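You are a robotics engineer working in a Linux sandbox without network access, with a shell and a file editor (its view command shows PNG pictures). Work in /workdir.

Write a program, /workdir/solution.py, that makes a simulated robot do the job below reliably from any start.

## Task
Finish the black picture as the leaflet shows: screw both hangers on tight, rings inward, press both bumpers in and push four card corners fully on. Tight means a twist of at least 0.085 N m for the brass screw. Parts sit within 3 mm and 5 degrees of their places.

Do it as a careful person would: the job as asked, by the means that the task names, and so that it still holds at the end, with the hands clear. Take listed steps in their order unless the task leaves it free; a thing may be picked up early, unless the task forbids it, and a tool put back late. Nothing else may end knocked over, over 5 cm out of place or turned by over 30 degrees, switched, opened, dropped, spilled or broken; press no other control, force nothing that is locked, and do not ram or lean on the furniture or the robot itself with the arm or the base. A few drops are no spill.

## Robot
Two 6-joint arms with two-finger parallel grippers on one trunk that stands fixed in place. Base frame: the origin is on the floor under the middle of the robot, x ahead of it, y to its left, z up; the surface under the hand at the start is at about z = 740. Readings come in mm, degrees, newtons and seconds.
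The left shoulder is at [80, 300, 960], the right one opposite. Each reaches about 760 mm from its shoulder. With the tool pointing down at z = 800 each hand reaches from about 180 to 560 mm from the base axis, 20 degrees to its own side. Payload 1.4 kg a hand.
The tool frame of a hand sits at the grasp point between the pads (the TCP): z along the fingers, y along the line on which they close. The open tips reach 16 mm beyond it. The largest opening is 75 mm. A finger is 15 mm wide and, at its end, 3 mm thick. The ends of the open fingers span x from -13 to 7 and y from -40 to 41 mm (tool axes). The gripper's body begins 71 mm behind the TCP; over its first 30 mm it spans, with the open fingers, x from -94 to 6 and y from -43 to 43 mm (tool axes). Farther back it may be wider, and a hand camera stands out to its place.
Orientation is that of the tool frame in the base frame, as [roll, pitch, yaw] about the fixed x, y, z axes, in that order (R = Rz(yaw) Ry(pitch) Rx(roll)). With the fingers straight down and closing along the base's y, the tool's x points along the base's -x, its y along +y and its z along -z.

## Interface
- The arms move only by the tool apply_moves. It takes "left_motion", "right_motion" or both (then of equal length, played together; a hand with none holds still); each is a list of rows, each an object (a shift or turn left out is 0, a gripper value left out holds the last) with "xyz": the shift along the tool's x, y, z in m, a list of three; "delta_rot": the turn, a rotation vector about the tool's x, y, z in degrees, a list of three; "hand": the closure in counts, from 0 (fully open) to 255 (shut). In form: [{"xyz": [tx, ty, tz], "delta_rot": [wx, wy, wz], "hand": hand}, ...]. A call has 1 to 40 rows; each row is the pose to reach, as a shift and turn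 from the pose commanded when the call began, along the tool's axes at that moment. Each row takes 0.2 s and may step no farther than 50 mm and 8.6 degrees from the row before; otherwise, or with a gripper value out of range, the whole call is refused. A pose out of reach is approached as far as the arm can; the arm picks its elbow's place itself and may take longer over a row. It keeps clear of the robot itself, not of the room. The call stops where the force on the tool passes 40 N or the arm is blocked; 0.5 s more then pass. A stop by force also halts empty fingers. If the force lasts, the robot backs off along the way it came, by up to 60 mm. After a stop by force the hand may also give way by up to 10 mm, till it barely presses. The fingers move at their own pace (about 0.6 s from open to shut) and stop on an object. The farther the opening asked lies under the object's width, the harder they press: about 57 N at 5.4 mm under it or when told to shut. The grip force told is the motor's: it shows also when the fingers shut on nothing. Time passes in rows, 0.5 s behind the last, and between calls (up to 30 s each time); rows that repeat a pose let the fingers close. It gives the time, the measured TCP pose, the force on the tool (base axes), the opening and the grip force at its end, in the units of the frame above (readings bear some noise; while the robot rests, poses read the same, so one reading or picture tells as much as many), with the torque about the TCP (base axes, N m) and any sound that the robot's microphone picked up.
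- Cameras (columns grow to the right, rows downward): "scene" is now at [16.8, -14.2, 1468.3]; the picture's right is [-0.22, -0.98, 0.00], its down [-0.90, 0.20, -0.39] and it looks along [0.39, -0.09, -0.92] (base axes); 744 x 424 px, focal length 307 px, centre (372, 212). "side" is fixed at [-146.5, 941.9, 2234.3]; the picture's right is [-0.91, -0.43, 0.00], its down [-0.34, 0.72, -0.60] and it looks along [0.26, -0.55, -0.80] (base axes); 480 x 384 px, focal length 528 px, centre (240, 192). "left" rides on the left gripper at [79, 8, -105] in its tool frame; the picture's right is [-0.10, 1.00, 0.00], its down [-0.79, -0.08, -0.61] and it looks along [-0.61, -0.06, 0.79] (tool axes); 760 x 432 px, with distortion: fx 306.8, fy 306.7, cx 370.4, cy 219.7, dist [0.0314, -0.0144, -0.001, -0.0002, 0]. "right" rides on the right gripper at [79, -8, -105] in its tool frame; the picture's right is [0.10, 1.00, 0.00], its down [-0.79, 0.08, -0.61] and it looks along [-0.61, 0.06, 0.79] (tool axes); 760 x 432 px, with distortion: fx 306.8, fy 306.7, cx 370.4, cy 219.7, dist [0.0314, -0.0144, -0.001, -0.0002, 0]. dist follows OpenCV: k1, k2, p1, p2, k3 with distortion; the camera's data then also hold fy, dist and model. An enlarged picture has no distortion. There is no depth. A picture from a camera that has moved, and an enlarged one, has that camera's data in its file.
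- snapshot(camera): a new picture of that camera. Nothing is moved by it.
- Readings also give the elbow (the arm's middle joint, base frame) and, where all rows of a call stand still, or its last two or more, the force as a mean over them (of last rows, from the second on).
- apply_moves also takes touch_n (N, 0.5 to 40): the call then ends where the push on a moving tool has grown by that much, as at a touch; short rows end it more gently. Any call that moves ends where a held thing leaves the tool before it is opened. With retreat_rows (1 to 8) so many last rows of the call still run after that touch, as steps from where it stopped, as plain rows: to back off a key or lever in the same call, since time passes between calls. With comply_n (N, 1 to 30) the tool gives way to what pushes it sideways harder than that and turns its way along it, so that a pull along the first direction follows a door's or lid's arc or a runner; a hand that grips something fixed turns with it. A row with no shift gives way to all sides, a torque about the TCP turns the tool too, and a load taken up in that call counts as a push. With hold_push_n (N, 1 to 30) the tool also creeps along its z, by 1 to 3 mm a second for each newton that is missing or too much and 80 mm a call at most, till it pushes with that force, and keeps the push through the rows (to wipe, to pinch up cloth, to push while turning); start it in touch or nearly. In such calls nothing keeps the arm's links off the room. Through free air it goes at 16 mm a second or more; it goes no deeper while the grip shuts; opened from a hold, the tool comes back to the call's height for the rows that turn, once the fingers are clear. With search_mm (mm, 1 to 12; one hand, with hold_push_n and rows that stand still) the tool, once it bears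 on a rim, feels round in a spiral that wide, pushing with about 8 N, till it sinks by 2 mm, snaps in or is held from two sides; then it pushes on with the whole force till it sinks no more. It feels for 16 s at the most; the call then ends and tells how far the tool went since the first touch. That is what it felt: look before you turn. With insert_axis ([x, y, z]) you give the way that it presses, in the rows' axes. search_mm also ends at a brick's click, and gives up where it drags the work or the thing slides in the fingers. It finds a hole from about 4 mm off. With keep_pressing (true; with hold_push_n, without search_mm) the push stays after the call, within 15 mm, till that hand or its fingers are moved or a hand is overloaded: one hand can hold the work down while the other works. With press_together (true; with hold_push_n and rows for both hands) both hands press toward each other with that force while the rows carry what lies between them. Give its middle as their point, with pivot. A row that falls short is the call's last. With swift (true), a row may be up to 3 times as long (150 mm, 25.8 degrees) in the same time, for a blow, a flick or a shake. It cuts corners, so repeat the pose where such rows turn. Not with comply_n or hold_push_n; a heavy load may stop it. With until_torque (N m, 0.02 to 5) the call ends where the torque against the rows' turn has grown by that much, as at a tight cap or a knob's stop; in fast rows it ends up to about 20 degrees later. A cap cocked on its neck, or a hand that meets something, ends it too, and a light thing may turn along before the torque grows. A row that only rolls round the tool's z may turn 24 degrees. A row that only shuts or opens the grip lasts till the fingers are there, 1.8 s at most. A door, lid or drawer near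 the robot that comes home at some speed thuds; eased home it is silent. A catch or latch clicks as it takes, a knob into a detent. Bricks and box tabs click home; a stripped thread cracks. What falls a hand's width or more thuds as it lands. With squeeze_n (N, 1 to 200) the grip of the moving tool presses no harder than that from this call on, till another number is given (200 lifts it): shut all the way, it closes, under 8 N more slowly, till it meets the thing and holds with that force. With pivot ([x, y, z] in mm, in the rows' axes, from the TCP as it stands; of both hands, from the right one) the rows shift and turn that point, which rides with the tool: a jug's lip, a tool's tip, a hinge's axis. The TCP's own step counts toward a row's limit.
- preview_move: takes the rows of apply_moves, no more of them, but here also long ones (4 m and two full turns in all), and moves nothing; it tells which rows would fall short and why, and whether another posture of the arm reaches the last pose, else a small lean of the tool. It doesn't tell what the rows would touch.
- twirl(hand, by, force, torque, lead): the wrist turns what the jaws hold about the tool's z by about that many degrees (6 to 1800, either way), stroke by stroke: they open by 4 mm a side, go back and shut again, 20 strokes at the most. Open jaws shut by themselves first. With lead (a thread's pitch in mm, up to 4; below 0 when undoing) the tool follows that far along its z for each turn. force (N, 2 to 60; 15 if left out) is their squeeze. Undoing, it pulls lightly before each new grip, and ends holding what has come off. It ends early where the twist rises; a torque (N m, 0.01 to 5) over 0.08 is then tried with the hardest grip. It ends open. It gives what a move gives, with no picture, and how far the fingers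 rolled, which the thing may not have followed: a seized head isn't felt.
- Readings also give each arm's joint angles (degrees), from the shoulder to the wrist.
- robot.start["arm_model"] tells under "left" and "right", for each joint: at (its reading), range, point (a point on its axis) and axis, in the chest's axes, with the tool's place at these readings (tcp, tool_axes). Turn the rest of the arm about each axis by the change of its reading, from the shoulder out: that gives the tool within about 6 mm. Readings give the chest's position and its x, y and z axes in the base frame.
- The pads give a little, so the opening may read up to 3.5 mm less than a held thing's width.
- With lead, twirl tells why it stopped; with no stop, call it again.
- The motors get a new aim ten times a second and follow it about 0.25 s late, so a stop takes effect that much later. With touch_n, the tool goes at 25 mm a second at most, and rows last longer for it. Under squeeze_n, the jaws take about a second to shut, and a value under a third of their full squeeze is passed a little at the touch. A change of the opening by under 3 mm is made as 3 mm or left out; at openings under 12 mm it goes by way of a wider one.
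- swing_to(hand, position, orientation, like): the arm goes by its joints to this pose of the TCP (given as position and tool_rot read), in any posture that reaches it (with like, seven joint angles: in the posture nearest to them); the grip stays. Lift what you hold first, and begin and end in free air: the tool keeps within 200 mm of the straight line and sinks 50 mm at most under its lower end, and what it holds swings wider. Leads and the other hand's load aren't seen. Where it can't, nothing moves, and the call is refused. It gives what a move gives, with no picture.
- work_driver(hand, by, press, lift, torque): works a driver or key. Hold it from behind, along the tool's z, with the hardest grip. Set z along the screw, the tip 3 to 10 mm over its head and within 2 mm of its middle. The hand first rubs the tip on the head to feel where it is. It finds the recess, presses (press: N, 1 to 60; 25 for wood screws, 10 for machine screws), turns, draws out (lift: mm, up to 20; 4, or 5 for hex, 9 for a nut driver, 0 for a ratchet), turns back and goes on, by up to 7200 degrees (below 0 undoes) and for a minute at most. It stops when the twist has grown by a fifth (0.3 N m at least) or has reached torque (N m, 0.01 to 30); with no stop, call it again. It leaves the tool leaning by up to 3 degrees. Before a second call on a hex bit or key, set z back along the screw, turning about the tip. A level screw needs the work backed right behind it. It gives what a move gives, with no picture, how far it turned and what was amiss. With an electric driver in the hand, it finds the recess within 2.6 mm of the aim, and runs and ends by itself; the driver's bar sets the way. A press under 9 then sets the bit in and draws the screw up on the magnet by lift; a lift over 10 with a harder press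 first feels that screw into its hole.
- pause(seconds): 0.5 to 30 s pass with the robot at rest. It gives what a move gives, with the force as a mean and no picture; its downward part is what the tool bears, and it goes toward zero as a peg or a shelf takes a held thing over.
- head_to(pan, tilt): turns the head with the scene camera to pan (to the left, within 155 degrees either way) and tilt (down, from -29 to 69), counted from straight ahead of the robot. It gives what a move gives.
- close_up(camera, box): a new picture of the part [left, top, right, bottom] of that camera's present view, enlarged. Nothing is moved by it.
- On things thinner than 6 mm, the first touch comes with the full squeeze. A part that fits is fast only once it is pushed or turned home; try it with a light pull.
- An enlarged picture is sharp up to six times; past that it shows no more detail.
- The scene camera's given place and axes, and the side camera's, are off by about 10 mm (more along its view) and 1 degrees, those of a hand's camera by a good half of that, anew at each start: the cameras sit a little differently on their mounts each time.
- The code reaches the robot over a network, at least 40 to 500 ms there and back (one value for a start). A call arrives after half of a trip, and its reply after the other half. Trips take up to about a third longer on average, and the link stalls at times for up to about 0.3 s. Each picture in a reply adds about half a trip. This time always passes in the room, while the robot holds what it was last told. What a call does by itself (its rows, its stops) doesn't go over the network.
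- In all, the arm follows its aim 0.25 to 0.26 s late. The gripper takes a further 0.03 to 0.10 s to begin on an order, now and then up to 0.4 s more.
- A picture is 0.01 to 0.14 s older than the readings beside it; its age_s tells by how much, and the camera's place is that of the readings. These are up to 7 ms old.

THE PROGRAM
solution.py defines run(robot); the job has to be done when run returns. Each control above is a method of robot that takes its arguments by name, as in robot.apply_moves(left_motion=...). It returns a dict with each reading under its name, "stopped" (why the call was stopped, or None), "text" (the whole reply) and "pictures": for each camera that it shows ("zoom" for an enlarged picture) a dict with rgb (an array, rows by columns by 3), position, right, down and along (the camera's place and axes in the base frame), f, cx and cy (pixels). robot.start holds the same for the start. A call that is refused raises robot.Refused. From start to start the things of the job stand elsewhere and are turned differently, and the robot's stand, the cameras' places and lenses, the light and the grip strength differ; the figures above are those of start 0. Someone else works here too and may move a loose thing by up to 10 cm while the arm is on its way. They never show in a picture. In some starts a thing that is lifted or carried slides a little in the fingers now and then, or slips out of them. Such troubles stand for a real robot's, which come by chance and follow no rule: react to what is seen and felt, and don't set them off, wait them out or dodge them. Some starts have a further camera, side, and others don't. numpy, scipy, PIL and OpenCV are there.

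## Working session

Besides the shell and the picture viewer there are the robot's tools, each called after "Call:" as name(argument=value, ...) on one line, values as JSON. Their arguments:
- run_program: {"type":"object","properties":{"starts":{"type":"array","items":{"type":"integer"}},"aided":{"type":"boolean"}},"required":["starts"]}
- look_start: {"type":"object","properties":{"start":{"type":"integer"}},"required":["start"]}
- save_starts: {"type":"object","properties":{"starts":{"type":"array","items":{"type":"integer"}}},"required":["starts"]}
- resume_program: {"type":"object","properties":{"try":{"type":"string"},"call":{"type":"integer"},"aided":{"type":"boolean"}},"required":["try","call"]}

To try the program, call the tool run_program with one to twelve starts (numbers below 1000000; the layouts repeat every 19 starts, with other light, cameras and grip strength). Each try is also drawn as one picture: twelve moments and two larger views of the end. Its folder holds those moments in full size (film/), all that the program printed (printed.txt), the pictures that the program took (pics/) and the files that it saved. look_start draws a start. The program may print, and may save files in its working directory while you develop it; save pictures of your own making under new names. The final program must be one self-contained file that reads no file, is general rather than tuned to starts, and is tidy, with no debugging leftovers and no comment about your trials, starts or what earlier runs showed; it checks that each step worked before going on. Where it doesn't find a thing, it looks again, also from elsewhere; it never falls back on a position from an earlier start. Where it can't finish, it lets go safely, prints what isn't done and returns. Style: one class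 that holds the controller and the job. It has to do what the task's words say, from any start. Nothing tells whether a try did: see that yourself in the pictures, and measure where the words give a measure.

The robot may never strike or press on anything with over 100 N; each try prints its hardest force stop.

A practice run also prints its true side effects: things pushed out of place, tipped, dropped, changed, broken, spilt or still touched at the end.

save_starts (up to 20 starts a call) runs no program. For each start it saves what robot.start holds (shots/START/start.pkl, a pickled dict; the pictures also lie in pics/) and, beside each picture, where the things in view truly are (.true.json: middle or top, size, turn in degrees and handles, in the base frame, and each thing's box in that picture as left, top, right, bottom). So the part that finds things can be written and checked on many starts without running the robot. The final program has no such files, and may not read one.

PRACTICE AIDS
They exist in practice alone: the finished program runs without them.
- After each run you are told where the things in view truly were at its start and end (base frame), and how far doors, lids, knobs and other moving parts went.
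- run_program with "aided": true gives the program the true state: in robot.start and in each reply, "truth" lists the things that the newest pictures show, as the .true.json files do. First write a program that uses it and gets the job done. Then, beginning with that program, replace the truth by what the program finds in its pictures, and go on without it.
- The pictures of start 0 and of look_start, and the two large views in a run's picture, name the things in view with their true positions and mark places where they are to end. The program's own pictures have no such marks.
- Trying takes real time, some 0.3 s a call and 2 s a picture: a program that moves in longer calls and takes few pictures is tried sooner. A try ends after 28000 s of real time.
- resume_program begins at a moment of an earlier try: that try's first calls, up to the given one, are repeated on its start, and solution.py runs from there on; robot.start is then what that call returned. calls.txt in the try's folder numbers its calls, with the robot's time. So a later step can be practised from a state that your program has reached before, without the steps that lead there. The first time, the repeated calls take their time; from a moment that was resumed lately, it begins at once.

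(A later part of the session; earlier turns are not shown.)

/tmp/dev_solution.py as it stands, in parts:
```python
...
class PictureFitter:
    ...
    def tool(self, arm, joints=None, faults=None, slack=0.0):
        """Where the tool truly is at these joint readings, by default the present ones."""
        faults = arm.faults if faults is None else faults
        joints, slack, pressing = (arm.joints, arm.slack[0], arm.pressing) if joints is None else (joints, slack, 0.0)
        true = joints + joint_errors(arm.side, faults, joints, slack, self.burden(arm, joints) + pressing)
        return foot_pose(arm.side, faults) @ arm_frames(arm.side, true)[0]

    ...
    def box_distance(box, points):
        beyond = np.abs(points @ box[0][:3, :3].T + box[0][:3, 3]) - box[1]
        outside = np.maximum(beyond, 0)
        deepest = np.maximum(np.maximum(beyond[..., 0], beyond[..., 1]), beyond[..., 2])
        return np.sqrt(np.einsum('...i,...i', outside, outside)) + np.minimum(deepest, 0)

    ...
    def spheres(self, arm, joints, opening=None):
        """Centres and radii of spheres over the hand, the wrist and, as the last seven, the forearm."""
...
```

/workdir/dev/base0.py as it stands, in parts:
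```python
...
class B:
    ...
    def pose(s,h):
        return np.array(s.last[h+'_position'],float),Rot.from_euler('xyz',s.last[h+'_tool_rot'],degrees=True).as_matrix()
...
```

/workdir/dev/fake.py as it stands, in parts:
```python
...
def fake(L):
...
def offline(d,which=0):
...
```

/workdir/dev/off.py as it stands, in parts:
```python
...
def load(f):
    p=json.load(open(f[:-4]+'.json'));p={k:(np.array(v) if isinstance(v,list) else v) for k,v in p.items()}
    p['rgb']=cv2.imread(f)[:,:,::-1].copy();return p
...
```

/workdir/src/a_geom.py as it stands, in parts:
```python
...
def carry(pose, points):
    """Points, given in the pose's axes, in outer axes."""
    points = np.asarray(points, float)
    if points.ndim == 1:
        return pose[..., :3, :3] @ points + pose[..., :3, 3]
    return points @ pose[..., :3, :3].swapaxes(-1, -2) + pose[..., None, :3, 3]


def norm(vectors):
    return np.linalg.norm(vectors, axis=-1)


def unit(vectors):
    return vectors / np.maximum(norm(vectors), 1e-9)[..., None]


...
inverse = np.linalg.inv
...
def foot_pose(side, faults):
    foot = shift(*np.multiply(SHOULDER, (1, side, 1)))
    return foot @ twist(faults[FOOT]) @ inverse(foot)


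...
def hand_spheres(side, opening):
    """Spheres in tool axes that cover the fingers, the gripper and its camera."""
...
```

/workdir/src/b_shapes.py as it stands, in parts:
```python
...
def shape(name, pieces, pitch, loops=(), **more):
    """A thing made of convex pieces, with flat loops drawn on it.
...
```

```bash
cd /workdir && cat src/e_look.py src/d_motion.py
```

```text
    # ------------------------------------------------------------ cameras

    def look(self, arm=None, points=None):
        """A view from the hand's camera or, with no arm, the scene camera; enlarged round the points."""
        name = arm.name if arm else 'scene'
        pose = self.tool(arm) @ self.camera(arm) if arm else self.scene_pose
        if points is None:
            picture = self.lenses[name] = self.robot.snapshot(camera=name)['pictures'][name]
        else:
            whole = view_of(self.lenses[name], pose)
            pixels, size = project(whole, points), np.array(whole.image.shape[1::-1])
            pixels = np.clip(pixels, 0, size)
            half = size / 2 * np.clip((np.ptp(pixels, axis=0) / size).max(), 1 / 6, 0.95)
            centre = np.clip((pixels.min(0) + pixels.max(0)) / 2, half, size - half)
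            box = np.rint(np.r_[centre - half, centre + half]).astype(int).tolist()
            picture = self.robot.close_up(camera=name, box=box)['pictures']['zoom']
        view = view_of(picture, self.given_pose(picture) if pose is None else pose)
        if arm:
            fingers = [(FINGER + (0, arm.opening / 2, 0)) * (1, sign, 1) for sign in (1, -1)]
            hide(view, [carry(self.tool(arm), piece) for piece in fingers + [PALM]], 2 if arm.finger_sighting else 12)
        return view

    def look_at(self, arm, point, reach):
        return self.look(arm, point + reach * np.vstack([np.eye(3), -np.eye(3), 0.58 * brick(*[(-1, 1)] * 3)]))

    def viewpoints(self, arm, point, distances, rise, ignore=()):
        """Free joint postures at which the hand's camera sees the point, rise degrees above its axis."""
        bearing, slope, roll, distance = (grid.ravel() for grid in np.meshgrid(
            np.arange(-180.0, 180, 20), np.arange(0.0, 66, 13), (-25.0, 0, 25), distances))
        cameras = (shift(*point) @ turn('z', bearing) @ turn('x', 180 - slope) @ turn('z', roll)
                   @ shift(z=-distance) @ turn('x', -rise))
        joints = self.joints_for(arm, cameras @ inverse(self.camera(arm)))
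        good = np.flatnonzero(self.limit_margin(joints) > 5)
        good = good[self.clearance(arm, joints[good]) > (12 if arm.calibrated else 45)]
        good = good[self.in_sight(cameras[good, :3, 3], point, ignore)]
        return joints[good], cameras[good]

    @staticmethod
    def effort(arm, joints):
        return norm(joints - arm.joints)

    # ------------------------------------------------------------ calibration

    def sight_picture(self, arm):
        """Measures where the hand's camera sees the picture, and corrects the arm's model by it."""
        view = self.look(arm, carry(self.picture, 1.1 * PICTURE.points) if arm.sightings else None)
        guesses = [stepped(self.picture, (0, 0, z, 0, 0, yaw)) for z in range(-24, 25, 12) for yaw in range(-9, 10, 3)]
        starts = [self.picture] + [match[1] for match in search(view, PICTURE, guesses, 60, 3.0, 5)]
        fit = max((align(view, PICTURE, start, spread(20, 20, 20, 6, 6, 6), (18, 12, 8, 5, 3, 2)) for start in starts),
                  key=lambda fit: fit.score)
        if fit.score < 0.65 or fit.seen < 0.4:
            return False
        fit = align(view, TAPED_PICTURE, fit.pose, spread(20, 20, 20, 6, 6, 6), (3, 2, 2))
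        arm.sightings.append(Record(joints=arm.joints, slack=arm.slack[0], seen=inverse(view.pose) @ fit.pose,
                                    place=self.picture, weight=whitener(fit.doubt + ARM_SCATTER)))
        self.fit_faults(arm)
        return True

    def sight_fingers(self, arm):
        """Measures where the hand's camera sees its own open fingertips."""
        view = self.look(arm, carry(self.tool(arm), brick((-5, 15), (-58, 58), (0, 20))))
        view.pose, view.hidden[:] = arm.mount, 0
        starts = search(view, FINGERS, shift(*np.outer(arm.mount[:3, 3], np.arange(-0.18, 0.19, 0.012))), 24, 0.5, 3, 1)
        fit = max((align(view, FINGERS, start, spread(8, 8, 8, 1, 1, 1), (12, 8, 5, 3, 2)) for _, start in starts),
                  key=lambda fit: fit.score)
        if fit.score > 0.4:
            arm.finger_sighting = Record(seen=inverse(arm.mount) @ fit.pose,
                                         weight=whitener(fit.doubt + spread(0.05, 0.05, 0.05, 0.7, 1.5, 0.4)))
            self.fit_faults(arm)

    def fit_faults(self, arm):
        joints, slack, seen, place, weight = (np.array([getattr(sighting, key) for sighting in arm.sightings])
                                              for key in ('joints', 'slack', 'seen', 'place', 'weight'))

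        def misfit(faults):
            mount = arm.mount @ twist(faults[MOUNT])
            errors = gap(self.tool(arm, joints, faults, slack) @ mount @ seen, place)
            parts = [np.einsum('nij,nj->ni', weight, errors).ravel(), (faults - FAULT_MEAN) / FAULT_SPREAD]
            if arm.finger_sighting:
                parts.append(arm.finger_sighting.weight @ gap(mount @ arm.finger_sighting.seen, np.eye(4)))
            return np.concatenate(parts)

        arm.faults = least_squares(misfit, arm.faults, x_scale=FAULT_SPREAD, loss='soft_l1', f_scale=2.5,
                                   ftol=1e-4, max_nfev=30).x

    def calibrate(self, arm):
        """Learns the arm's faults from views of the picture in postures as unlike as may be."""
        self.park(self.other(arm))
        visited = []
        for _ in range(12):
            joints, cameras = self.viewpoints(arm, self.picture[:3, 3], (250.0, 310.0), 8)
            if visited:
                novelty = norm((joints[:, None] - visited) * (2, 1.5, 1, 1, 1.5, 0.7)).min(1)
                merit = np.minimum(novelty, 90) - 0.2 * self.effort(arm, joints)
            else:
                merit = -self.effort(arm, joints) - 200 * cameras[:, 2, 2]
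            visited.append(joints[merit.argmax()])
            if self.travel(arm, visited[-1], FULL_OPENING) and self.sight_picture(arm) and not arm.finger_sighting:
                self.sight_fingers(arm)
            arm.calibrated = len(arm.sightings) >= 3 and bool(arm.finger_sighting)
            if len(arm.sightings) >= 6 and arm.calibrated:
                break
        return arm.calibrated

class PictureFitter:
    """The robot's controller and the job."""

    def __init__(self, robot):
        self.robot = robot
        self.reply = robot.start
        self.arms = [self.new_arm('right', -1), self.new_arm('left', 1)]
        self.lenses = dict(robot.start['pictures'])
        self.boxes = {}
        self.parts = []
        self.let_downs = []
        self.snags = []
        self.setbacks = 0
        self.upset = False
        self.picture = None
        self.scene_pose = None
        self.bare = None
        self.random = np.random.default_rng(0)
        self.take_in(robot.start)

    # ------------------------------------------------------------ readings

    def new_arm(self, name, side):
        picture = self.robot.start['pictures'].get(name) or self.robot.snapshot(camera=name)['pictures'][name]
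        read = self.read_pose(name)
        return Record(name=name, side=side, mount=inverse(read) @ self.given_pose(picture),
                      faults=FAULT_MEAN.copy(), sightings=[], finger_sighting=None, calibrated=False,
                      aim=arm_joints(side, read), slack=np.zeros(6), stiction=STICTION.copy(), held=None, grip=None,
                      weight=0.0, pressing=np.zeros(6), rest=np.array([52.0 * side, -22, 112, 84, 0, -20 * side]))

    @staticmethod
    def given_pose(picture):
        return pose_of(picture['position'], np.c_[picture['right'], picture['down'], picture['along']])

    def read_pose(self, name):
        axes = Rotation.from_euler('xyz', self.reply[name + '_tool_rot'], degrees=True).as_matrix()
        return pose_of(self.reply[name + '_position'], axes)

    def take_in(self, reply):
        self.reply = reply
        for arm in self.arms:
            arm.joints = arm_joints(arm.side, self.read_pose(arm.name))
            arm.opening = reply[arm.name + '_grip_width']
            arm.force = np.array(reply[arm.name + '_contact_force'])

    def other(self, arm):
        return self.arms[arm is self.arms[0]]

    def tool(self, arm, joints=None, faults=None, slack=0.0):
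        """Where the tool truly is at these joint readings, by default the present ones."""
        faults = arm.faults if faults is None else faults
        joints, slack, pressing = (arm.joints, arm.slack[0], arm.pressing) if joints is None else (joints, slack, 0.0)
        true = joints + joint_errors(arm.side, faults, joints, slack, self.burden(arm, joints) + pressing)
        return foot_pose(arm.side, faults) @ arm_frames(arm.side, true)[0]

    def camera(self, arm):
        """The true pose of the hand's camera in tool axes."""
        return arm.mount @ twist(arm.faults[MOUNT])

    def joints_for(self, arm, tool):
        """The joint readings at which the tool truly has this pose."""
        true = arm_joints(arm.side, inverse(foot_pose(arm.side, arm.faults)) @ tool)
        rough = true - joint_errors(arm.side, arm.faults, true)
        return true - joint_errors(arm.side, arm.faults, rough, 0.0, self.burden(arm, rough))

    # ------------------------------------------------------------ free space

    def set_box(self, name, pose, low, high):
        low, high = np.array(low, float), np.array(high, float)
        self.boxes[name] = (inverse(pose @ shift(*(low + high) / 2)), (high - low) / 2)

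    @staticmethod
    def box_distance(box, points):
        beyond = np.abs(points @ box[0][:3, :3].T + box[0][:3, 3]) - box[1]
        outside = np.maximum(beyond, 0)
        deepest = np.maximum(np.maximum(beyond[..., 0], beyond[..., 1]), beyond[..., 2])
        return np.sqrt(np.einsum('...i,...i', outside, outside)) + np.minimum(deepest, 0)

    @staticmethod
    def limit_margin(joints):
        return np.minimum(joints - JOINT_LOW, JOINT_HIGH - joints).min(-1)

    def spheres(self, arm, joints, opening=None):
        """Centres and radii of spheres over the hand, the wrist and, as the last seven, the forearm."""
        tool, _, elbow, wrist = arm_frames(arm.side, joints + joint_errors(arm.side, arm.faults, joints))
        hand = hand_spheres(arm.side, arm.opening if opening is None else opening)
        motors = np.array([(0, 0, 0, 48), (45, 0, -35, 38), (55, 0, -WRIST, 42)])
        forearm = np.linspace(elbow, wrist[..., :3, 3], 7, endpoint=False, axis=-2)
        centres = np.concatenate([carry(tool, hand[:, :3]), carry(wrist, motors[:, :3]), forearm], -2)
        return centres, np.r_[hand[:, 3], motors[:, 3], 55, 50, np.full(5, 42)]

    def obstacles(self, ignore=()):
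        """The boxes round everything known, but for the named things."""
        boxes = [box for name, box in self.boxes.items() if name not in ignore]
        for part in self.parts:
            if part.name not in ignore and part.pose is not None and not any(arm.held is part for arm in self.arms):
                for points in filter(len, (part.model.pieces[0], np.vstack([np.zeros((0, 3))] + part.model.pieces[1:]))):
                    axes = part.pose @ RING_PLANE if part.model is HANGER and len(points) > 8 else part.pose
                    local = carry(inverse(axes) @ part.pose, points)
                    boxes.append((inverse(axes @ shift(*(local.min(0) + local.max(0)) / 2)), np.ptp(local, axis=0) / 2))
        return boxes

    def clearance(self, arm, joints, opening=None, ignore=(), loaded=False, fine=False):
        """For each row of joints, how far the arm keeps from everything known; below 0 it doesn't fit.

        For fine work, the other arm is taken to be parked and the fingertips' distances count several times.
        """
        joints = np.atleast_2d(joints)
        result = np.full(len(joints), -99.0)
        valid = np.flatnonzero(self.limit_margin(joints) > 0)
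        if len(valid) == 0:
            return result
        joints = joints[valid]
        centres, radii = self.spheres(arm, joints, opening)
        room = (self.box_distance(SHELF, centres) - radii).min(1)
        _, shoulder, elbow, _ = arm_frames(arm.side, joints)
        bulk = np.flatnonzero(radii[:-7] > 9)
        for point in [shoulder - (0, 0, 55), *np.linspace(shoulder, elbow, 5)]:
            room = np.minimum(room, (norm(centres[:, bulk] - point[:, None]) - radii[bulk] - 48).min(1))
        bulk = np.flatnonzero(radii > 9)
        other = self.other(arm)
        for point, radius in zip(*self.spheres(other, other.rest if fine else other.joints)):
            if radius > 25:
                room = np.minimum(room, (norm(centres[:, bulk] - point) - radii[bulk] - radius - 45).min(1))
        centres = carry(foot_pose(arm.side, arm.faults), centres)
        if loaded and arm.held:
            load = arm.held.model.few
            centres = np.concatenate([centres, carry(self.tool(arm, joints) @ arm.grip, load)], 1)
            radii = np.r_[radii, np.ones(len(load))]
        gain = np.clip(20 / radii, 1, 8) if fine else 1
        for box in self.obstacles(ignore):
            near = np.flatnonzero(self.box_distance(box, centres[:, [0, 46, 52, 58, -1]]).min(1) < 170)
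            if len(near):
                room[near] = np.minimum(room[near], ((self.box_distance(box, centres[near]) - radii) * gain).min(1))
        result[valid] = room
        return result

    def in_sight(self, eyes, point, ignore=(), margin=3):
        """Which of the eyes see the point past everything known."""
        line = np.linspace(point + 12 * unit(eyes - point), eyes, 40, axis=-2)
        boxes = [SHELF] + [box for name, box in self.boxes.items() if name not in ignore]
        return np.min([self.box_distance(box, line).min(-1) for box in boxes], 0) > margin

    def plan_path(self, arm, goal):
        """Joint waypoints from here to the goal that keep well clear of everything known."""
        ends = np.clip([arm.joints, goal], JOINT_LOW + 0.1, JOINT_HIGH - 0.1)
        end_tools = self.tool(arm, ends)
        end_room = self.clearance(arm, ends, loaded=True)
        random = np.random.default_rng(0)
        for margin, count in ((18, 60), (12, 200), (5, 400)):
            margin += 0 if arm.calibrated else 25
            lifted = self.joints_for(arm, shift(z=np.array([25.0, 60, 120]))[:, None] @ end_tools).reshape(-1, 6)
            drawn = self.joints_for(arm, end_tools @ shift(z=np.array([-40.0, -100]))[:, None]).reshape(-1, 6)
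            between = ends[0] + (ends[1] - ends[0]) * random.random((count, 6))
            between += random.normal((0, -12, 0, 0, 0, 0), (15, 25, 30, 30, 20, 20), (count, 6)) * random.random((count, 1))
            nodes = np.vstack([lifted, drawn, between])
            free = (self.limit_margin(nodes) > 2) & (self.clearance(arm, nodes, loaded=True) > margin)
            nodes = np.vstack([ends, nodes[free]])
            cost = norm((nodes[:, None] - nodes) * (1.3, 1.2, 1, 1, 1, 1)) + 5
            cost[np.diag_indices(len(nodes))] = 0
            passed = set()
            for _ in range(400):
                before = dijkstra(cost, indices=0, return_predecessors=True)[1]
                route = [1]
                while route[0] > 0:
                    route.insert(0, before[route[0]])
                if route[0] < 0:
                    break
                legs = [leg for leg in zip(route, route[1:]) if leg not in passed]
                if not legs:
                    return nodes[route]
                a, b = legs[-1]
                leg = np.linspace(nodes[a], nodes[b], int(cost[a, b] / 2.5) + 2)
                away = norm(self.tool(arm, leg)[:, None, :3, 3] - end_tools[:, :3, 3])
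                wanted = np.minimum(margin, (end_room - 1.5 + 0.12 * away).min(1))
                if (self.clearance(arm, leg, loaded=True) >= wanted).all():
                    passed.add((a, b))
                else:
                    cost[a, b] = cost[b, a] = 0
        return None

    # ------------------------------------------------------------ moving

    def send(self, arm, aims, opening=None, **options):
        """Plays joint aims as rows. Tells whether they all ran."""
        aims = np.vstack([arm.aim, np.clip(aims, JOINT_LOW + 0.3, JOINT_HIGH - 0.3)])
        poses = arm_frames(arm.side, aims)[0]
        counts = 1 + (norm(gap(poses[1:], poses[:-1]).reshape(-1, 2, 3)) / LONGEST_ROW).max(1).astype(int)
        aims = np.vstack([np.linspace(a, b, count + 1)[1:] for a, b, count in zip(aims, aims[1:], counts)])
        for first in range(0, len(aims), 40):
            batch = aims[first:first + 40]
            poses = inverse(arm_frames(arm.side, arm.aim)[0]) @ arm_frames(arm.side, batch)[0]
            rows = [{'xyz': (step[:3] / 1000).tolist(), 'delta_rot': step[3:].tolist()}
                    for step in gap(poses, np.eye(4)).round(4)]
            if opening is not None:
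                rows[0]['hand'] = round(255 * (1 - opening / FULL_OPENING))
            self.take_in(self.robot.apply_moves(**{arm.name + '_motion': rows}, **options))
            if self.reply['stopped'] or 'out of reach' in self.reply['text']:
                arm.aim, arm.slack, arm.pressing = arm.joints, np.zeros(6), np.zeros(6)
                return False
            arm.aim = batch[-1]
        return True

    def rows_along(self, arm, waypoints, stride):
        """Joint rows along the waypoints that start and end gently, stride mm apart at the most."""
        fine = np.vstack([np.linspace(a, b, 30) for a, b in zip(waypoints, waypoints[1:])])
        poses = arm_frames(arm.side, fine)[0]
        steps = gap(poses[1:], poses[:-1])
        spent = np.r_[0, np.cumsum(np.maximum(norm(steps[:, :3]) / stride, norm(steps[:, 3:]) / min(7, stride / 2)))]
        ease = min(0.4, spent[-1] / 4)
        marks = np.linspace(ease, spent[-1] - ease, int(np.ceil(spent[-1] - 2 * ease)) + 1)
        marks = np.r_[marks, spent[-1]] if spent[-1] > 1 else spent[-1:]
        return np.array([np.interp(marks, spent, column) for column in fine.T]).T

    @staticmethod
    def burden(arm, joints):
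        """The joint torques that bear the load in the hand."""
        if not arm.weight:
            return np.zeros(6)
        return force_torques(arm.side, joints, carry(arm.grip, arm.held.model.middle), (0, 0, arm.weight))

    def droop(self, arm, joints):
        """By how much the joints must aim beyond their place to bear the load in the hand."""
        return self.burden(arm, joints) / STIFFNESS

    def push(self, arm, tool, point, force, stride=10.0, hold=0):
        """Aims the joints so that the tool, were it at this pose, would press with the force at its point."""
        joints = self.joints_for(arm, tool)
        arm.pressing = force_torques(arm.side, joints, point, np.array(force, float))
        aim = joints + self.droop(arm, joints) + arm.pressing * (1 / STIFFNESS + np.r_[0, arm.faults[SAG], 0])
        return self.send(arm, np.vstack([self.rows_along(arm, [arm.aim, aim], stride)] + [aim] * hold))

    def follow(self, arm, rows, opening=None, learn=1.0):
        """Takes the joints through the rows, aiming ahead of each joint by its friction.

        Learn is the share of the lag at the end that later aims make up for: none where the way may end in a touch.
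        """
        slacks, slack, before = [], arm.slack, arm.joints
        for row in rows:
            slack, before = np.where(np.abs(row - before) > 0.015, np.sign(row - before), slack), row
            slacks.append(slack)
        aims = rows + np.array(slacks) * arm.stiction + self.droop(arm, rows)
        lead_in = self.rows_along(arm, [arm.aim, aims[0]], 40)[:-1]
        reversed_by, arm.pressing = slack - arm.slack, np.zeros(6)
        if not self.send(arm, np.vstack([lead_in, aims, aims[-1], aims[-1]]), opening):
            return False
        arm.slack = slack
        lag = rows[-1] - arm.joints
        if np.abs(lag).max() < 3:
            arm.stiction = np.clip(arm.stiction + 0.03 * learn * np.clip(lag, -0.4, 0.4) * reversed_by, 0.08, 0.8)
            arm.aim = arm.aim + learn * (arm.joints + slack * arm.stiction + self.droop(arm, arm.joints) - arm.aim)
        return True

    def travel(self, arm, goal, opening=None):
        """Goes to the joint goal by a free way."""
        path = self.plan_path(arm, goal)
        return path is not None and self.follow(arm, self.rows_along(arm, path, 36 if arm.held else 42), opening)

    def glide(self, arm, *tools, stride=12.0, opening=None, learn=1.0):
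        """Goes in straight lines through the tool poses."""
        tools = [self.tool(arm), *tools]
        poses = [stepped(a, gap(b, a) * share) for a, b in zip(tools, tools[1:]) for share in (0.25, 0.5, 0.75, 1)]
        path = np.vstack([arm.joints, self.joints_for(arm, np.array(poses))])
        return self.follow(arm, self.rows_along(arm, path, stride), opening, learn)

    def swoop(self, arm, tool, point, height, learn):
        """Comes down to that height over the tool pose, turning a little about the point so that no joint sticks."""
        end = shift(z=height) @ tool
        out = unit(arm_frames(arm.side, arm.joints)[3][:3, 3] * (1, 1, 0) - (80, 300 * arm.side, 0))
        twists = [np.r_[0, 0, 12, 2 * out + pitch * np.cross((0, 0, 1), out) + (0, 0, 2)] for pitch in (1, -1)]
        starts = np.array([stepped(tool @ shift(*point), step) for step in twists]) @ shift(*-point)
        turns = np.abs(self.joints_for(arm, starts) - self.joints_for(arm, tool))[:, 1:4].min(1)
        return self.glide(arm, starts[turns.argmax()], end, stride=2.2, learn=learn)

    def settle(self, arm, tool, point, tolerance, weights=(1, 1, 0.4)):
        """Nudges the tool until its point (tool axes) is where it would be at the given pose. Gives the error left."""
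        goal, weights = tool @ shift(*point), np.r_[weights, 0.25, 0.25, 0.25]
        for attempt in range(20):
            error = gap(goal, self.tool(arm) @ shift(*point)) * weights
            if max(norm(error[:3]), 1.5 * norm(error[3:])) < tolerance * (1 + attempt / 16) or attempt == 19:
                return norm(error[:3])
            poses = self.tool(arm, arm.joints + np.vstack([np.zeros(6), 0.1 * np.eye(6)])) @ shift(*point)
            slopes = (gap(poses[1:], poses[0]) * weights * 10).T
            aim = arm.aim + 0.8 * np.linalg.solve(slopes.T @ slopes + 0.08 * np.eye(6), slopes.T @ error)
            if np.abs(aim - arm.joints - self.droop(arm, arm.joints)).max() > 2.5:
                return norm(error[:3])
            self.send(arm, np.array([aim, aim]))

    def nudge(self, arm, step, stride=2.5):
        """Shifts the aim by a small step from where it is."""
        change = self.joints_for(arm, shift(*step) @ self.tool(arm)) - self.joints_for(arm, self.tool(arm))
        return self.send(arm, self.rows_along(arm, [arm.aim, arm.aim + change], stride))

    def set_jaws(self, arm, opening, squeeze=200.0):
        self.send(arm, np.array([arm.aim] * 2), min(opening, FULL_OPENING), squeeze_n=squeeze)

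    def park(self, arm):
        """Folds the arm away, out of the scene camera's view and the other arm's way."""
        return np.abs(arm.joints - arm.rest).max() < 4 or self.travel(arm, arm.rest) or self.travel(arm, arm.rest)
```

```bash
cd /workdir && cat > /tmp/t.py <<'E'
exec(open('dev/fake.py').read())
d='055_start142'
job,get=offline(d,165);V=pickle.load(open(f'runs/{d}/views.pkl','rb'))
for ii in ((60,61,63,64),(70,71),(60,61,63,64,70,71),(59,60,61,63)):
  for z in (0,14):
    A=np.zeros((3,3));b=np.zeros(3);R=[]
    for i in ii:
        f=max([f for f in V[i]['fits'] if f[0]=='screw'],key=lambda f:f[2]);P=V[i]['pose']@f[1];e=V[i]['pose'][:3,3];u=unit(carry(P,(0,0,z))-e);M=np.eye(3)-np.outer(u,u);A+=M;b+=M@e;R.append((M,e))
    x=np.linalg.solve(A,b);print(ii,z,x,[round(float(norm(M@(x-e))),1) for M,e in R])
M=pickle.load(open(f'runs/{d}/moves.pkl','rb'))
for m in M:
    if 160<=m['call']<=203: print(m['call'],m['by'],m['j1'],m['aims'][-1]-m['j1'],m['raw'])
E
python3 /tmp/t.py
```

```text
(60, 61, 63, 64) 0 [ 545.18 -322.01  761.19] [1.3, 4.2, 2.7, 1.5]
(60, 61, 63, 64) 14 [ 536.22 -332.29  762.31] [0.4, 4.7, 2.2, 2.7]
(70, 71) 0 [ 553.29 -323.93  774.6 ] [9.0, 9.0]
(70, 71) 14 [ 546.17 -334.05  776.81] [8.7, 8.7]
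(60, 61, 63, 64, 70, 71) 0 [ 548.66 -322.14  759.77] [3.6, 1.6, 5.7, 4.2, 3.7, 15.5]
(60, 61, 63, 64, 70, 71) 14 [ 540.11 -332.66  760.84] [4.0, 1.8, 5.7, 5.8, 2.8, 16.4]
(59, 60, 61, 63) 0 [ 546.31 -322.29  752.64] [3.9, 1.0, 6.0, 1.8]
(59, 60, 61, 63) 14 [ 537.48 -332.43  754.42] [3.0, 1.5, 5.9, 1.7]
161 travel [ 51.85 -22.92 112.44  84.4    0.05 -19.65] [ 0.32  0.51 -0.11 -0.16  0.2  -0.08] [-51.9, -22.9, 0.0, 112.4, 84.4, 90.0, -19.7]
162 travel [ 1.11 43.41 74.7  31.87 -0.31 -2.43] [ 0.3  -0.12  0.65 -0.64  0.11 -0.14] [1.1, 43.4, 0.0, 74.8, 31.8, 90.3, 2.5]
164 glide [ 1.98 48.82 79.92 21.06 -0.95 -2.83] [ 0.09  0.31  0.28 -0.46 -0.48 -0.13] [2.0, 48.8, 0.0, 79.9, 21.1, 91.0, 2.9]
166 travel [-51.48 -22.83 112.74  83.93  -0.03  19.58] [-0.64  0.52 -0.49  0.31  0.23  0.56] [-51.5, -22.8, 0.0, 112.7, 84.0, 90.0, -19.5]
170 travel [ 16.26  45.81  70.7   51.66 -17.72 103.29] [ 0.39  0.25  0.16 -0.22 -0.14  0.31] [16.3, 45.8, 0.0, 70.7, 51.6, 107.8, -103.3]
173 travel [  9.33  66.2   42.87  78.21 -23.49  66.51] [-0.11  0.68 -1.83  0.79 -0.07 -0.47] [9.3, 66.1, 0.0, 43.1, 78.0, 113.5, -66.6]
175 travel [  8.06  70.77  32.01  75.87 -27.04  21.91] [-0.   -0.64  1.3   1.39 -0.13 -0.36] [8.1, 70.9, 0.0, 31.8, 76.0, 117.0, -21.9]
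177 travel [ 2.43 43.48 72.97 47.91 -2.28 53.67] [-0.31  0.13  2.62 -3.23  0.41  0.4 ] [2.4, 43.4, 0.0, 73.1, 47.8, 92.3, -53.7]
179 travel [ 10.09  63.24  48.28  69.18 -17.25  44.03] [ 0.14  1.3  -4.71  1.71 -0.66 -0.18] [10.1, 63.2, 0.0, 48.4, 69.1, 107.3, -44.0]
181 glide [  5.77  67.5   50.46  63.83 -17.23  44.57] [-0.16  1.   -3.25  0.91 -0.15  0.11] [5.8, 67.5, 0.0, 50.4, 63.8, 107.2, -44.6]
183 glide [  4.84  71.26  43.52  67.51 -16.41  42.92] [-0.21  2.26 -3.86  0.55  0.88  0.1 ] [4.8, 71.3, 0.0, 43.5, 67.5, 106.4, -42.9]
185 glide [  5.09  71.05  43.77  68.25 -16.23  42.63] [ 0.08  1.53 -4.92  2.12  0.73 -0.23] [5.1, 71.0, 0.0, 43.8, 68.2, 106.2, -42.7]
186 glide [  4.85  71.62  42.82  68.15 -16.25  42.84] [-0.22  1.9  -3.16  0.4   0.73  0.17] [4.9, 71.6, 0.0, 42.9, 68.1, 106.3, -42.9]
187 travel [-52.01 -21.7  111.36  85.56  -1.12  20.16] [-0.15 -0.57  0.89 -1.32  1.33 -0.35] [-52.0, -21.7, 0.0, 111.4, 85.5, 91.1, -20.1]
192 travel [ 14.93  66.56  45.09  72.94 -23.91  66.28] [ 0.24  0.05  0.59 -0.29  0.07 -0.08] [14.9, 66.6, 0.0, 45.1, 73.0, 113.9, -66.3]
194 travel [ 1.33 68.82 29.3  73.67 -7.74 53.15] [ 0.15  0.26  1.41  7.89  0.19 -0.29] [1.3, 68.7, 0.0, 29.6, 73.5, 97.8, -53.2]
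196 travel [ 4.32 57.13 55.24 58.12 -6.44 50.1 ] [ 0.28 -2.78  1.59 -1.49  0.38  0.02] [4.3, 57.2, 0.0, 55.2, 58.1, 96.4, -50.1]
198 travel [-55.07 -23.17 113.31  82.87   2.51  23.49] [ 2.91  0.87 -1.01  1.37 -2.31 -3.67] [-55.1, -23.1, 0.0, 113.3, 83.0, 87.5, -23.6]
202 travel [ 11.74  43.22  72.81  53.   -18.59  92.93] [ 0.16  2.96 -0.88  1.25 -0.3  -0.03] [11.8, 43.2, 0.0, 72.9, 52.9, 108.6, -92.9]
```

```bash
cd /workdir && cat > /tmp/t.py <<'E'
exec(open('dev/fake.py').read())
d='055_start142'
job,get=offline(d,165);V=pickle.load(open(f'runs/{d}/views.pkl','rb'))
print(job.driver.pose[:3,3], {n:(inverse(b[0])[:3,3].round(),b[1]) for n,b in job.boxes.items()})
M=pickle.load(open(f'runs/{d}/moves.pkl','rb'))
a=job.arms[0]
for m in M:
    if (160<=m['call']<=203 or 70<=m['call']<=95) and m['side']<0:
        c,r=job.spheres(a,m['j1'],40);c=carry(foot_pose(a.side,a.faults),c)
        ds={n:(job.box_distance(b,c)-r) for n,b in job.boxes.items()};n=sorted(ds,key=lambda n:ds[n].min())[:2]
        print(m['call'],m['by'],job.tool(a,m['j1'])[:3,3].round(),m['aims'][-1]-m['j1'],[(k,round(float(ds[k].min()),1),int(ds[k].argmin())) for k in n])
print(hand_spheres(-1,40)[40:])
E
python3 /tmp/t.py; grep -n "def hand_spheres" -A22 src/a_geom.py
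```

```text
[ 566.94 -408.21  755.49] {'picture': (array([472., -55., 813.]), array([125., 100.,  11.])), 'cradle': (array([472., -55., 777.]), array([139.,  22.,  37.])), 'cradle across': (array([472., -55., 777.]), array([ 22., 114.,  37.])), 'table': (array([750.,   0., 710.]), array([ 750., 1500.,   30.])), 'parts board': (array([ 481., -377.,  745.]), array([130.7, 110.6,   5.5])), 'corner board': (array([494., 260., 745.]), array([120.7, 110.4,   5.5])), 'rack': (array([ 475., -384.,  754.]), array([15. , 86.5,  3. ])), 'fence': (array([ 597., -800., 1124.]), array([700., 155., 500.])), 'leaflet': (array([853., -18., 860.]), array([ 32., 220., 154.])), 'block': (array([ 567., -408.,  785.]), array([35. , 52.5, 35. ])), 'driver': (array([ 567., -408.,  896.]), array([26., 24., 81.]))}
71 travel [ 456. -462.  834.] [ 0.35 -0.03  0.16  0.23  0.62 -0.39] [('driver', 22.9, 41), ('block', 37.0, 14)]
73 glide [ 427. -436.  787.] [ 0.18  0.58  0.58 -1.1   0.07 -0.04] [('driver', 16.6, 44), ('parts board', 18.1, 20)]
75 glide [ 428. -437.  783.] [ 0.31  1.87  0.82 -2.02  0.16  0.27] [('parts board', 13.8, 20), ('block', 14.6, 44)]
77 pinch [ 428. -437.  782.] [ 0.36  1.3   0.98 -1.8   0.12 -0.17] [('parts board', 13.2, 20), ('block', 13.5, 44)]
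78 glide [ 429. -439.  783.] [ 0.24  0.21  0.36 -0.81 -0.2  -0.26] [('parts board', 14.0, 20), ('block', 14.3, 44)]
79 pinch [ 429. -439.  782.] [ 0.27  0.67 -0.17 -0.29 -0.12  0.02] [('parts board', 13.4, 20), ('block', 13.9, 44)]
80 pinch [ 429. -438.  782.] [ 0.4   1.01 -0.17 -0.24 -0.06 -0.11] [('parts board', 13.0, 20), ('block', 13.6, 44)]
81 pinch [ 429. -438.  782.] [ 0.53  1.13  0.22 -0.62 -0.13 -0.25] [('parts board', 13.1, 20), ('block', 13.4, 44)]
82 pinch [ 430. -438.  782.] [ 0.65  1.23  0.55 -0.8  -0.13 -0.37] [('parts board', 12.6, 20), ('block', 12.9, 44)]
83 pinch [ 430. -438.  781.] [ 0.7   1.66  0.29 -0.43 -0.13 -0.43] [('parts board', 12.2, 20), ('block', 12.7, 44)]
84 pinch [ 430. -437.  781.] [ 0.74  1.74  0.57 -0.58 -0.15 -0.51] [('parts board', 12.1, 20), ('block', 12.4, 44)]
85 pinch [ 430. -438.  781.] [ 0.79  1.91  0.7  -0.5  -0.17 -0.6 ] [('parts board', 11.9, 20), ('block', 12.3, 44)]
86 pinch [ 430. -438.  781.] [ 0.82  1.92  1.09 -0.67 -0.19 -0.68] [('parts board', 11.9, 20), ('block', 12.2, 44)]
87 pinch [ 431. -438.  781.] [ 0.93  2.    1.35 -0.65 -0.42 -0.73] [('parts board', 11.7, 20), ('block', 12.1, 44)]
88 pinch [ 430. -437.  780.] [ 0.99  2.27  1.11 -0.21 -0.53 -0.69] [('parts board', 11.0, 20), ('block', 11.7, 44)]
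89 pinch [ 431. -437.  780.] [ 1.04  2.39  1.15  0.14 -0.63 -0.71] [('parts board', 10.7, 20), ('block', 11.6, 44)]
90 pinch [ 430. -437.  780.] [ 1.09  2.48  1.11  0.38 -0.85 -0.64] [('parts board', 10.5, 20), ('block', 11.4, 44)]
91 glide [ 432. -438.  780.] [ 0.38  1.32  1.21 -1.3  -0.82 -0.5 ] [('parts board', 10.5, 20), ('block', 12.4, 44)]
92 pinch [ 432. -438.  778.] [ 0.56  2.46  1.07 -1.21 -1.03 -0.58] [('parts board', 9.2, 20), ('block', 11.5, 44)]
93 travel [ 139. -407. 1002.] [-0.39  0.37 -3.71  3.39 -0.33  0.  ] [('fence', 138.1, 54), ('table', 245.8, 18)]
162 travel [ 578. -278.  849.] [ 0.3  -0.12  0.65 -0.64  0.11 -0.14] [('driver', 52.0, 39), ('block', 56.7, 18)]
164 glide [ 580. -271.  787.] [ 0.09  0.31  0.28 -0.46 -0.48 -0.13] [('parts board', 20.1, 18), ('table', 30.9, 18)]
166 travel [ 138. -404. 1016.] [-0.64  0.52 -0.49  0.31  0.23  0.56] [('fence', 141.2, 54), ('table', 259.9, 0)]
170 travel [ 567. -238.  868.] [ 0.39  0.25  0.16 -0.22 -0.14  0.31] [('picture', 58.7, 32), ('cradle across', 72.2, 17)]
173 travel [ 534. -317.  836.] [-0.11  0.68 -1.83  0.79 -0.07 -0.47] [('driver', 13.1, 51), ('block', 23.0, 18)]
175 travel [ 547. -312.  835.] [-0.   -0.64  1.3   1.39 -0.13 -0.36] [('block', 20.6, 18), ('driver', 45.3, 18)]
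177 travel [ 539. -311.  853.] [-0.31  0.13  2.62 -3.23  0.41  0.4 ] [('block', 34.9, 18), ('driver', 35.2, 51)]
179 travel [ 530. -287.  821.] [ 0.14  1.3  -4.71  1.71 -0.66 -0.18] [('picture', 36.4, 44), ('block', 47.3, 18)]
181 glide [ 529. -322.  776.] [-0.16  1.   -3.25  0.91 -0.15  0.11] [('parts board', 5.6, 2), ('block', 11.4, 18)]
183 glide [ 534. -326.  772.] [-0.21  2.26 -3.86  0.55  0.88  0.1 ] [('parts board', 2.3, 2), ('block', 7.2, 18)]
185 glide [ 531. -323.  774.] [ 0.08  1.53 -4.92  2.12  0.73 -0.23] [('parts board', 3.8, 2), ('block', 9.5, 18)]
186 glide [ 534. -325.  772.] [-0.22  1.9  -3.16  0.4   0.73  0.17] [('parts board', 2.3, 2), ('block', 7.7, 18)]
187 travel [ 133. -406. 1020.] [-0.15 -0.57  0.89 -1.32  1.33 -0.35] [('fence', 137.7, 54), ('table', 264.0, 0)]
192 travel [ 543. -271.  822.] [ 0.24  0.05  0.59 -0.29  0.07 -0.08] [('picture', 19.3, 44), ('cradle across', 32.1, 17)]
194 travel [ 577. -334.  840.] [ 0.15  0.26  1.41  7.89  0.19 -0.29] [('driver', -14.3, 51), ('block', 9.2, 18)]
196 travel [ 556. -304.  824.] [ 0.28 -2.78  1.59 -1.49  0.38  0.02] [('driver', 15.2, 51), ('block', 32.1, 18)]
198 travel [ 136. -408. 1013.] [ 2.91  0.87 -1.01  1.37 -2.31 -3.67] [('fence', 133.1, 54), ('table', 256.5, 18)]
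202 travel [ 552. -285.  879.] [ 0.16  2.96 -0.88  1.25 -0.3  -0.03] [('driver', 39.7, 51), ('block', 70.9, 0)]
[[ -44.     0.   -86.    21. ]
 [ -44.    32.   -86.    21. ]
 [ -80.   -32.   -86.    21. ]
 [ -80.     0.   -86.    21. ]
 [ -80.    32.   -86.    21. ]
 [ -44.     0.  -115.    38. ]
 [ -44.     0.  -145.    38. ]
 [ -44.     0.  -175.    38. ]
 [  10.     0.  -130.    13. ]
 [  46.5   -4.  -120.    13. ]
 [  83.    -8.  -110.    13. ]
 [  83.    -8.  -110.    26. ]]
173:def hand_spheres(side, opening):
174-    """Spheres in tool axes that cover the fingers, the gripper and its camera."""
175-    finger = np.vstack([beads((4.5, 1.5, 13.5), (-5.5, 1.5, 13.5), 3, 2.2), beads((3.5, 2, 7), (-10, 2, 7), 3, 3.2),
176-                        beads((2.5, 2.5, -1), (-16, 2.5, -1), 3, 4.5), beads((1, 3.5, -12), (-24, 3.5, -12), 3, 6.5),
177-                        beads((-2, 6, -28), (-36, 6, -28), 3, 10), beads((-5, 10, -52), (-55, 10, -52), 3, 16)])
178-    finger[:, 1] += opening / 2
179-    body = [beads((x, -32, -86), (x, 32, -86), 3, 21) for x in (-8, -44, -80)]
180-    camera = (83, 8 * side, -110)
181-    return np.vstack([finger, finger * (1, -1, 1, 1), *body, beads((-44, 0, -115), (-44, 0, -175), 3, 38),
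182-                      beads((10, 0, -130), camera, 3, 13), beads(camera, camera, 1, 26)])
183-
184-
```

View /workdir/runs/055_start142/film.png

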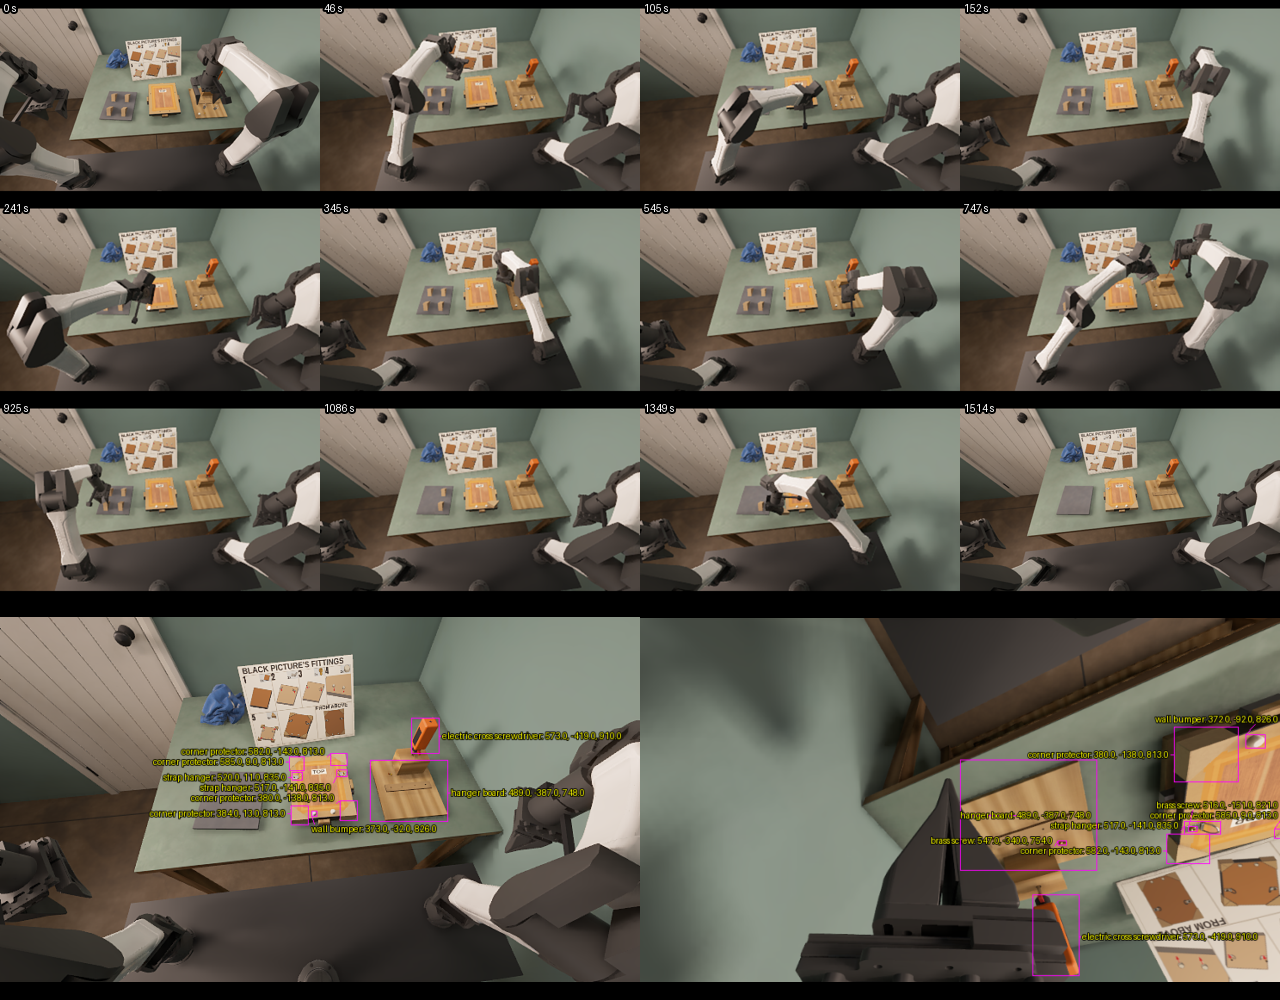

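```bash
cd /workdir && ls runs/055_start142/film; sed -n 170,199p runs/055_start142/calls.txt | tr '\n' ';'; python3 - <<'E'
import cv2,glob,numpy as np
F=sorted(glob.glob('/workdir/runs/055_start142/film/*.png'))
a=cv2.imread(F[3]);b=cv2.imread(F[5]);print(a.shape)
h,w=a.shape[:2]
c=lambda i:cv2.resize(i[:int(h*.7),int(w*.4):int(w*.9)],None,fx=2.2,fy=2.2,interpolation=cv2.INTER_CUBIC)
cv2.imwrite('/tmp/m.png',np.hstack([c(a),c(b)]))
E
```

```text
00_0s.png
01_46s.png
02_105s.png
03_152s.png
04_241s.png
05_345s.png
06_545s.png
07_747s.png
08_925s.png
09_1086s.png
10_1349s.png
11_1514s.png
170 314.6 s apply_moves;171 314.9 s close_up;172 316.1 s close_up;173 323.8 s apply_moves;174 324.1 s close_up;175 333.1 s apply_moves;176 333.4 s close_up;177 339.4 s apply_moves;178 339.7 s close_up;179 345.0 s apply_moves;180 345.4 s close_up;181 347.7 s apply_moves;182 348.0 s close_up;183 350.3 s apply_moves;184 350.6 s close_up;185 352.2 s apply_moves;186 354.5 s apply_moves;187 359.4 s apply_moves;188 359.7 s close_up;189 360.2 s close_up;190 360.8 s close_up;191 361.3 s close_up;192 369.4 s apply_moves;193 369.7 s close_up;194 375.3 s apply_moves;195 375.7 s close_up;196 380.7 s apply_moves;197 381.0 s close_up;198 386.3 s apply_moves;199 386.6 s close_up;(400, 640, 3)
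```

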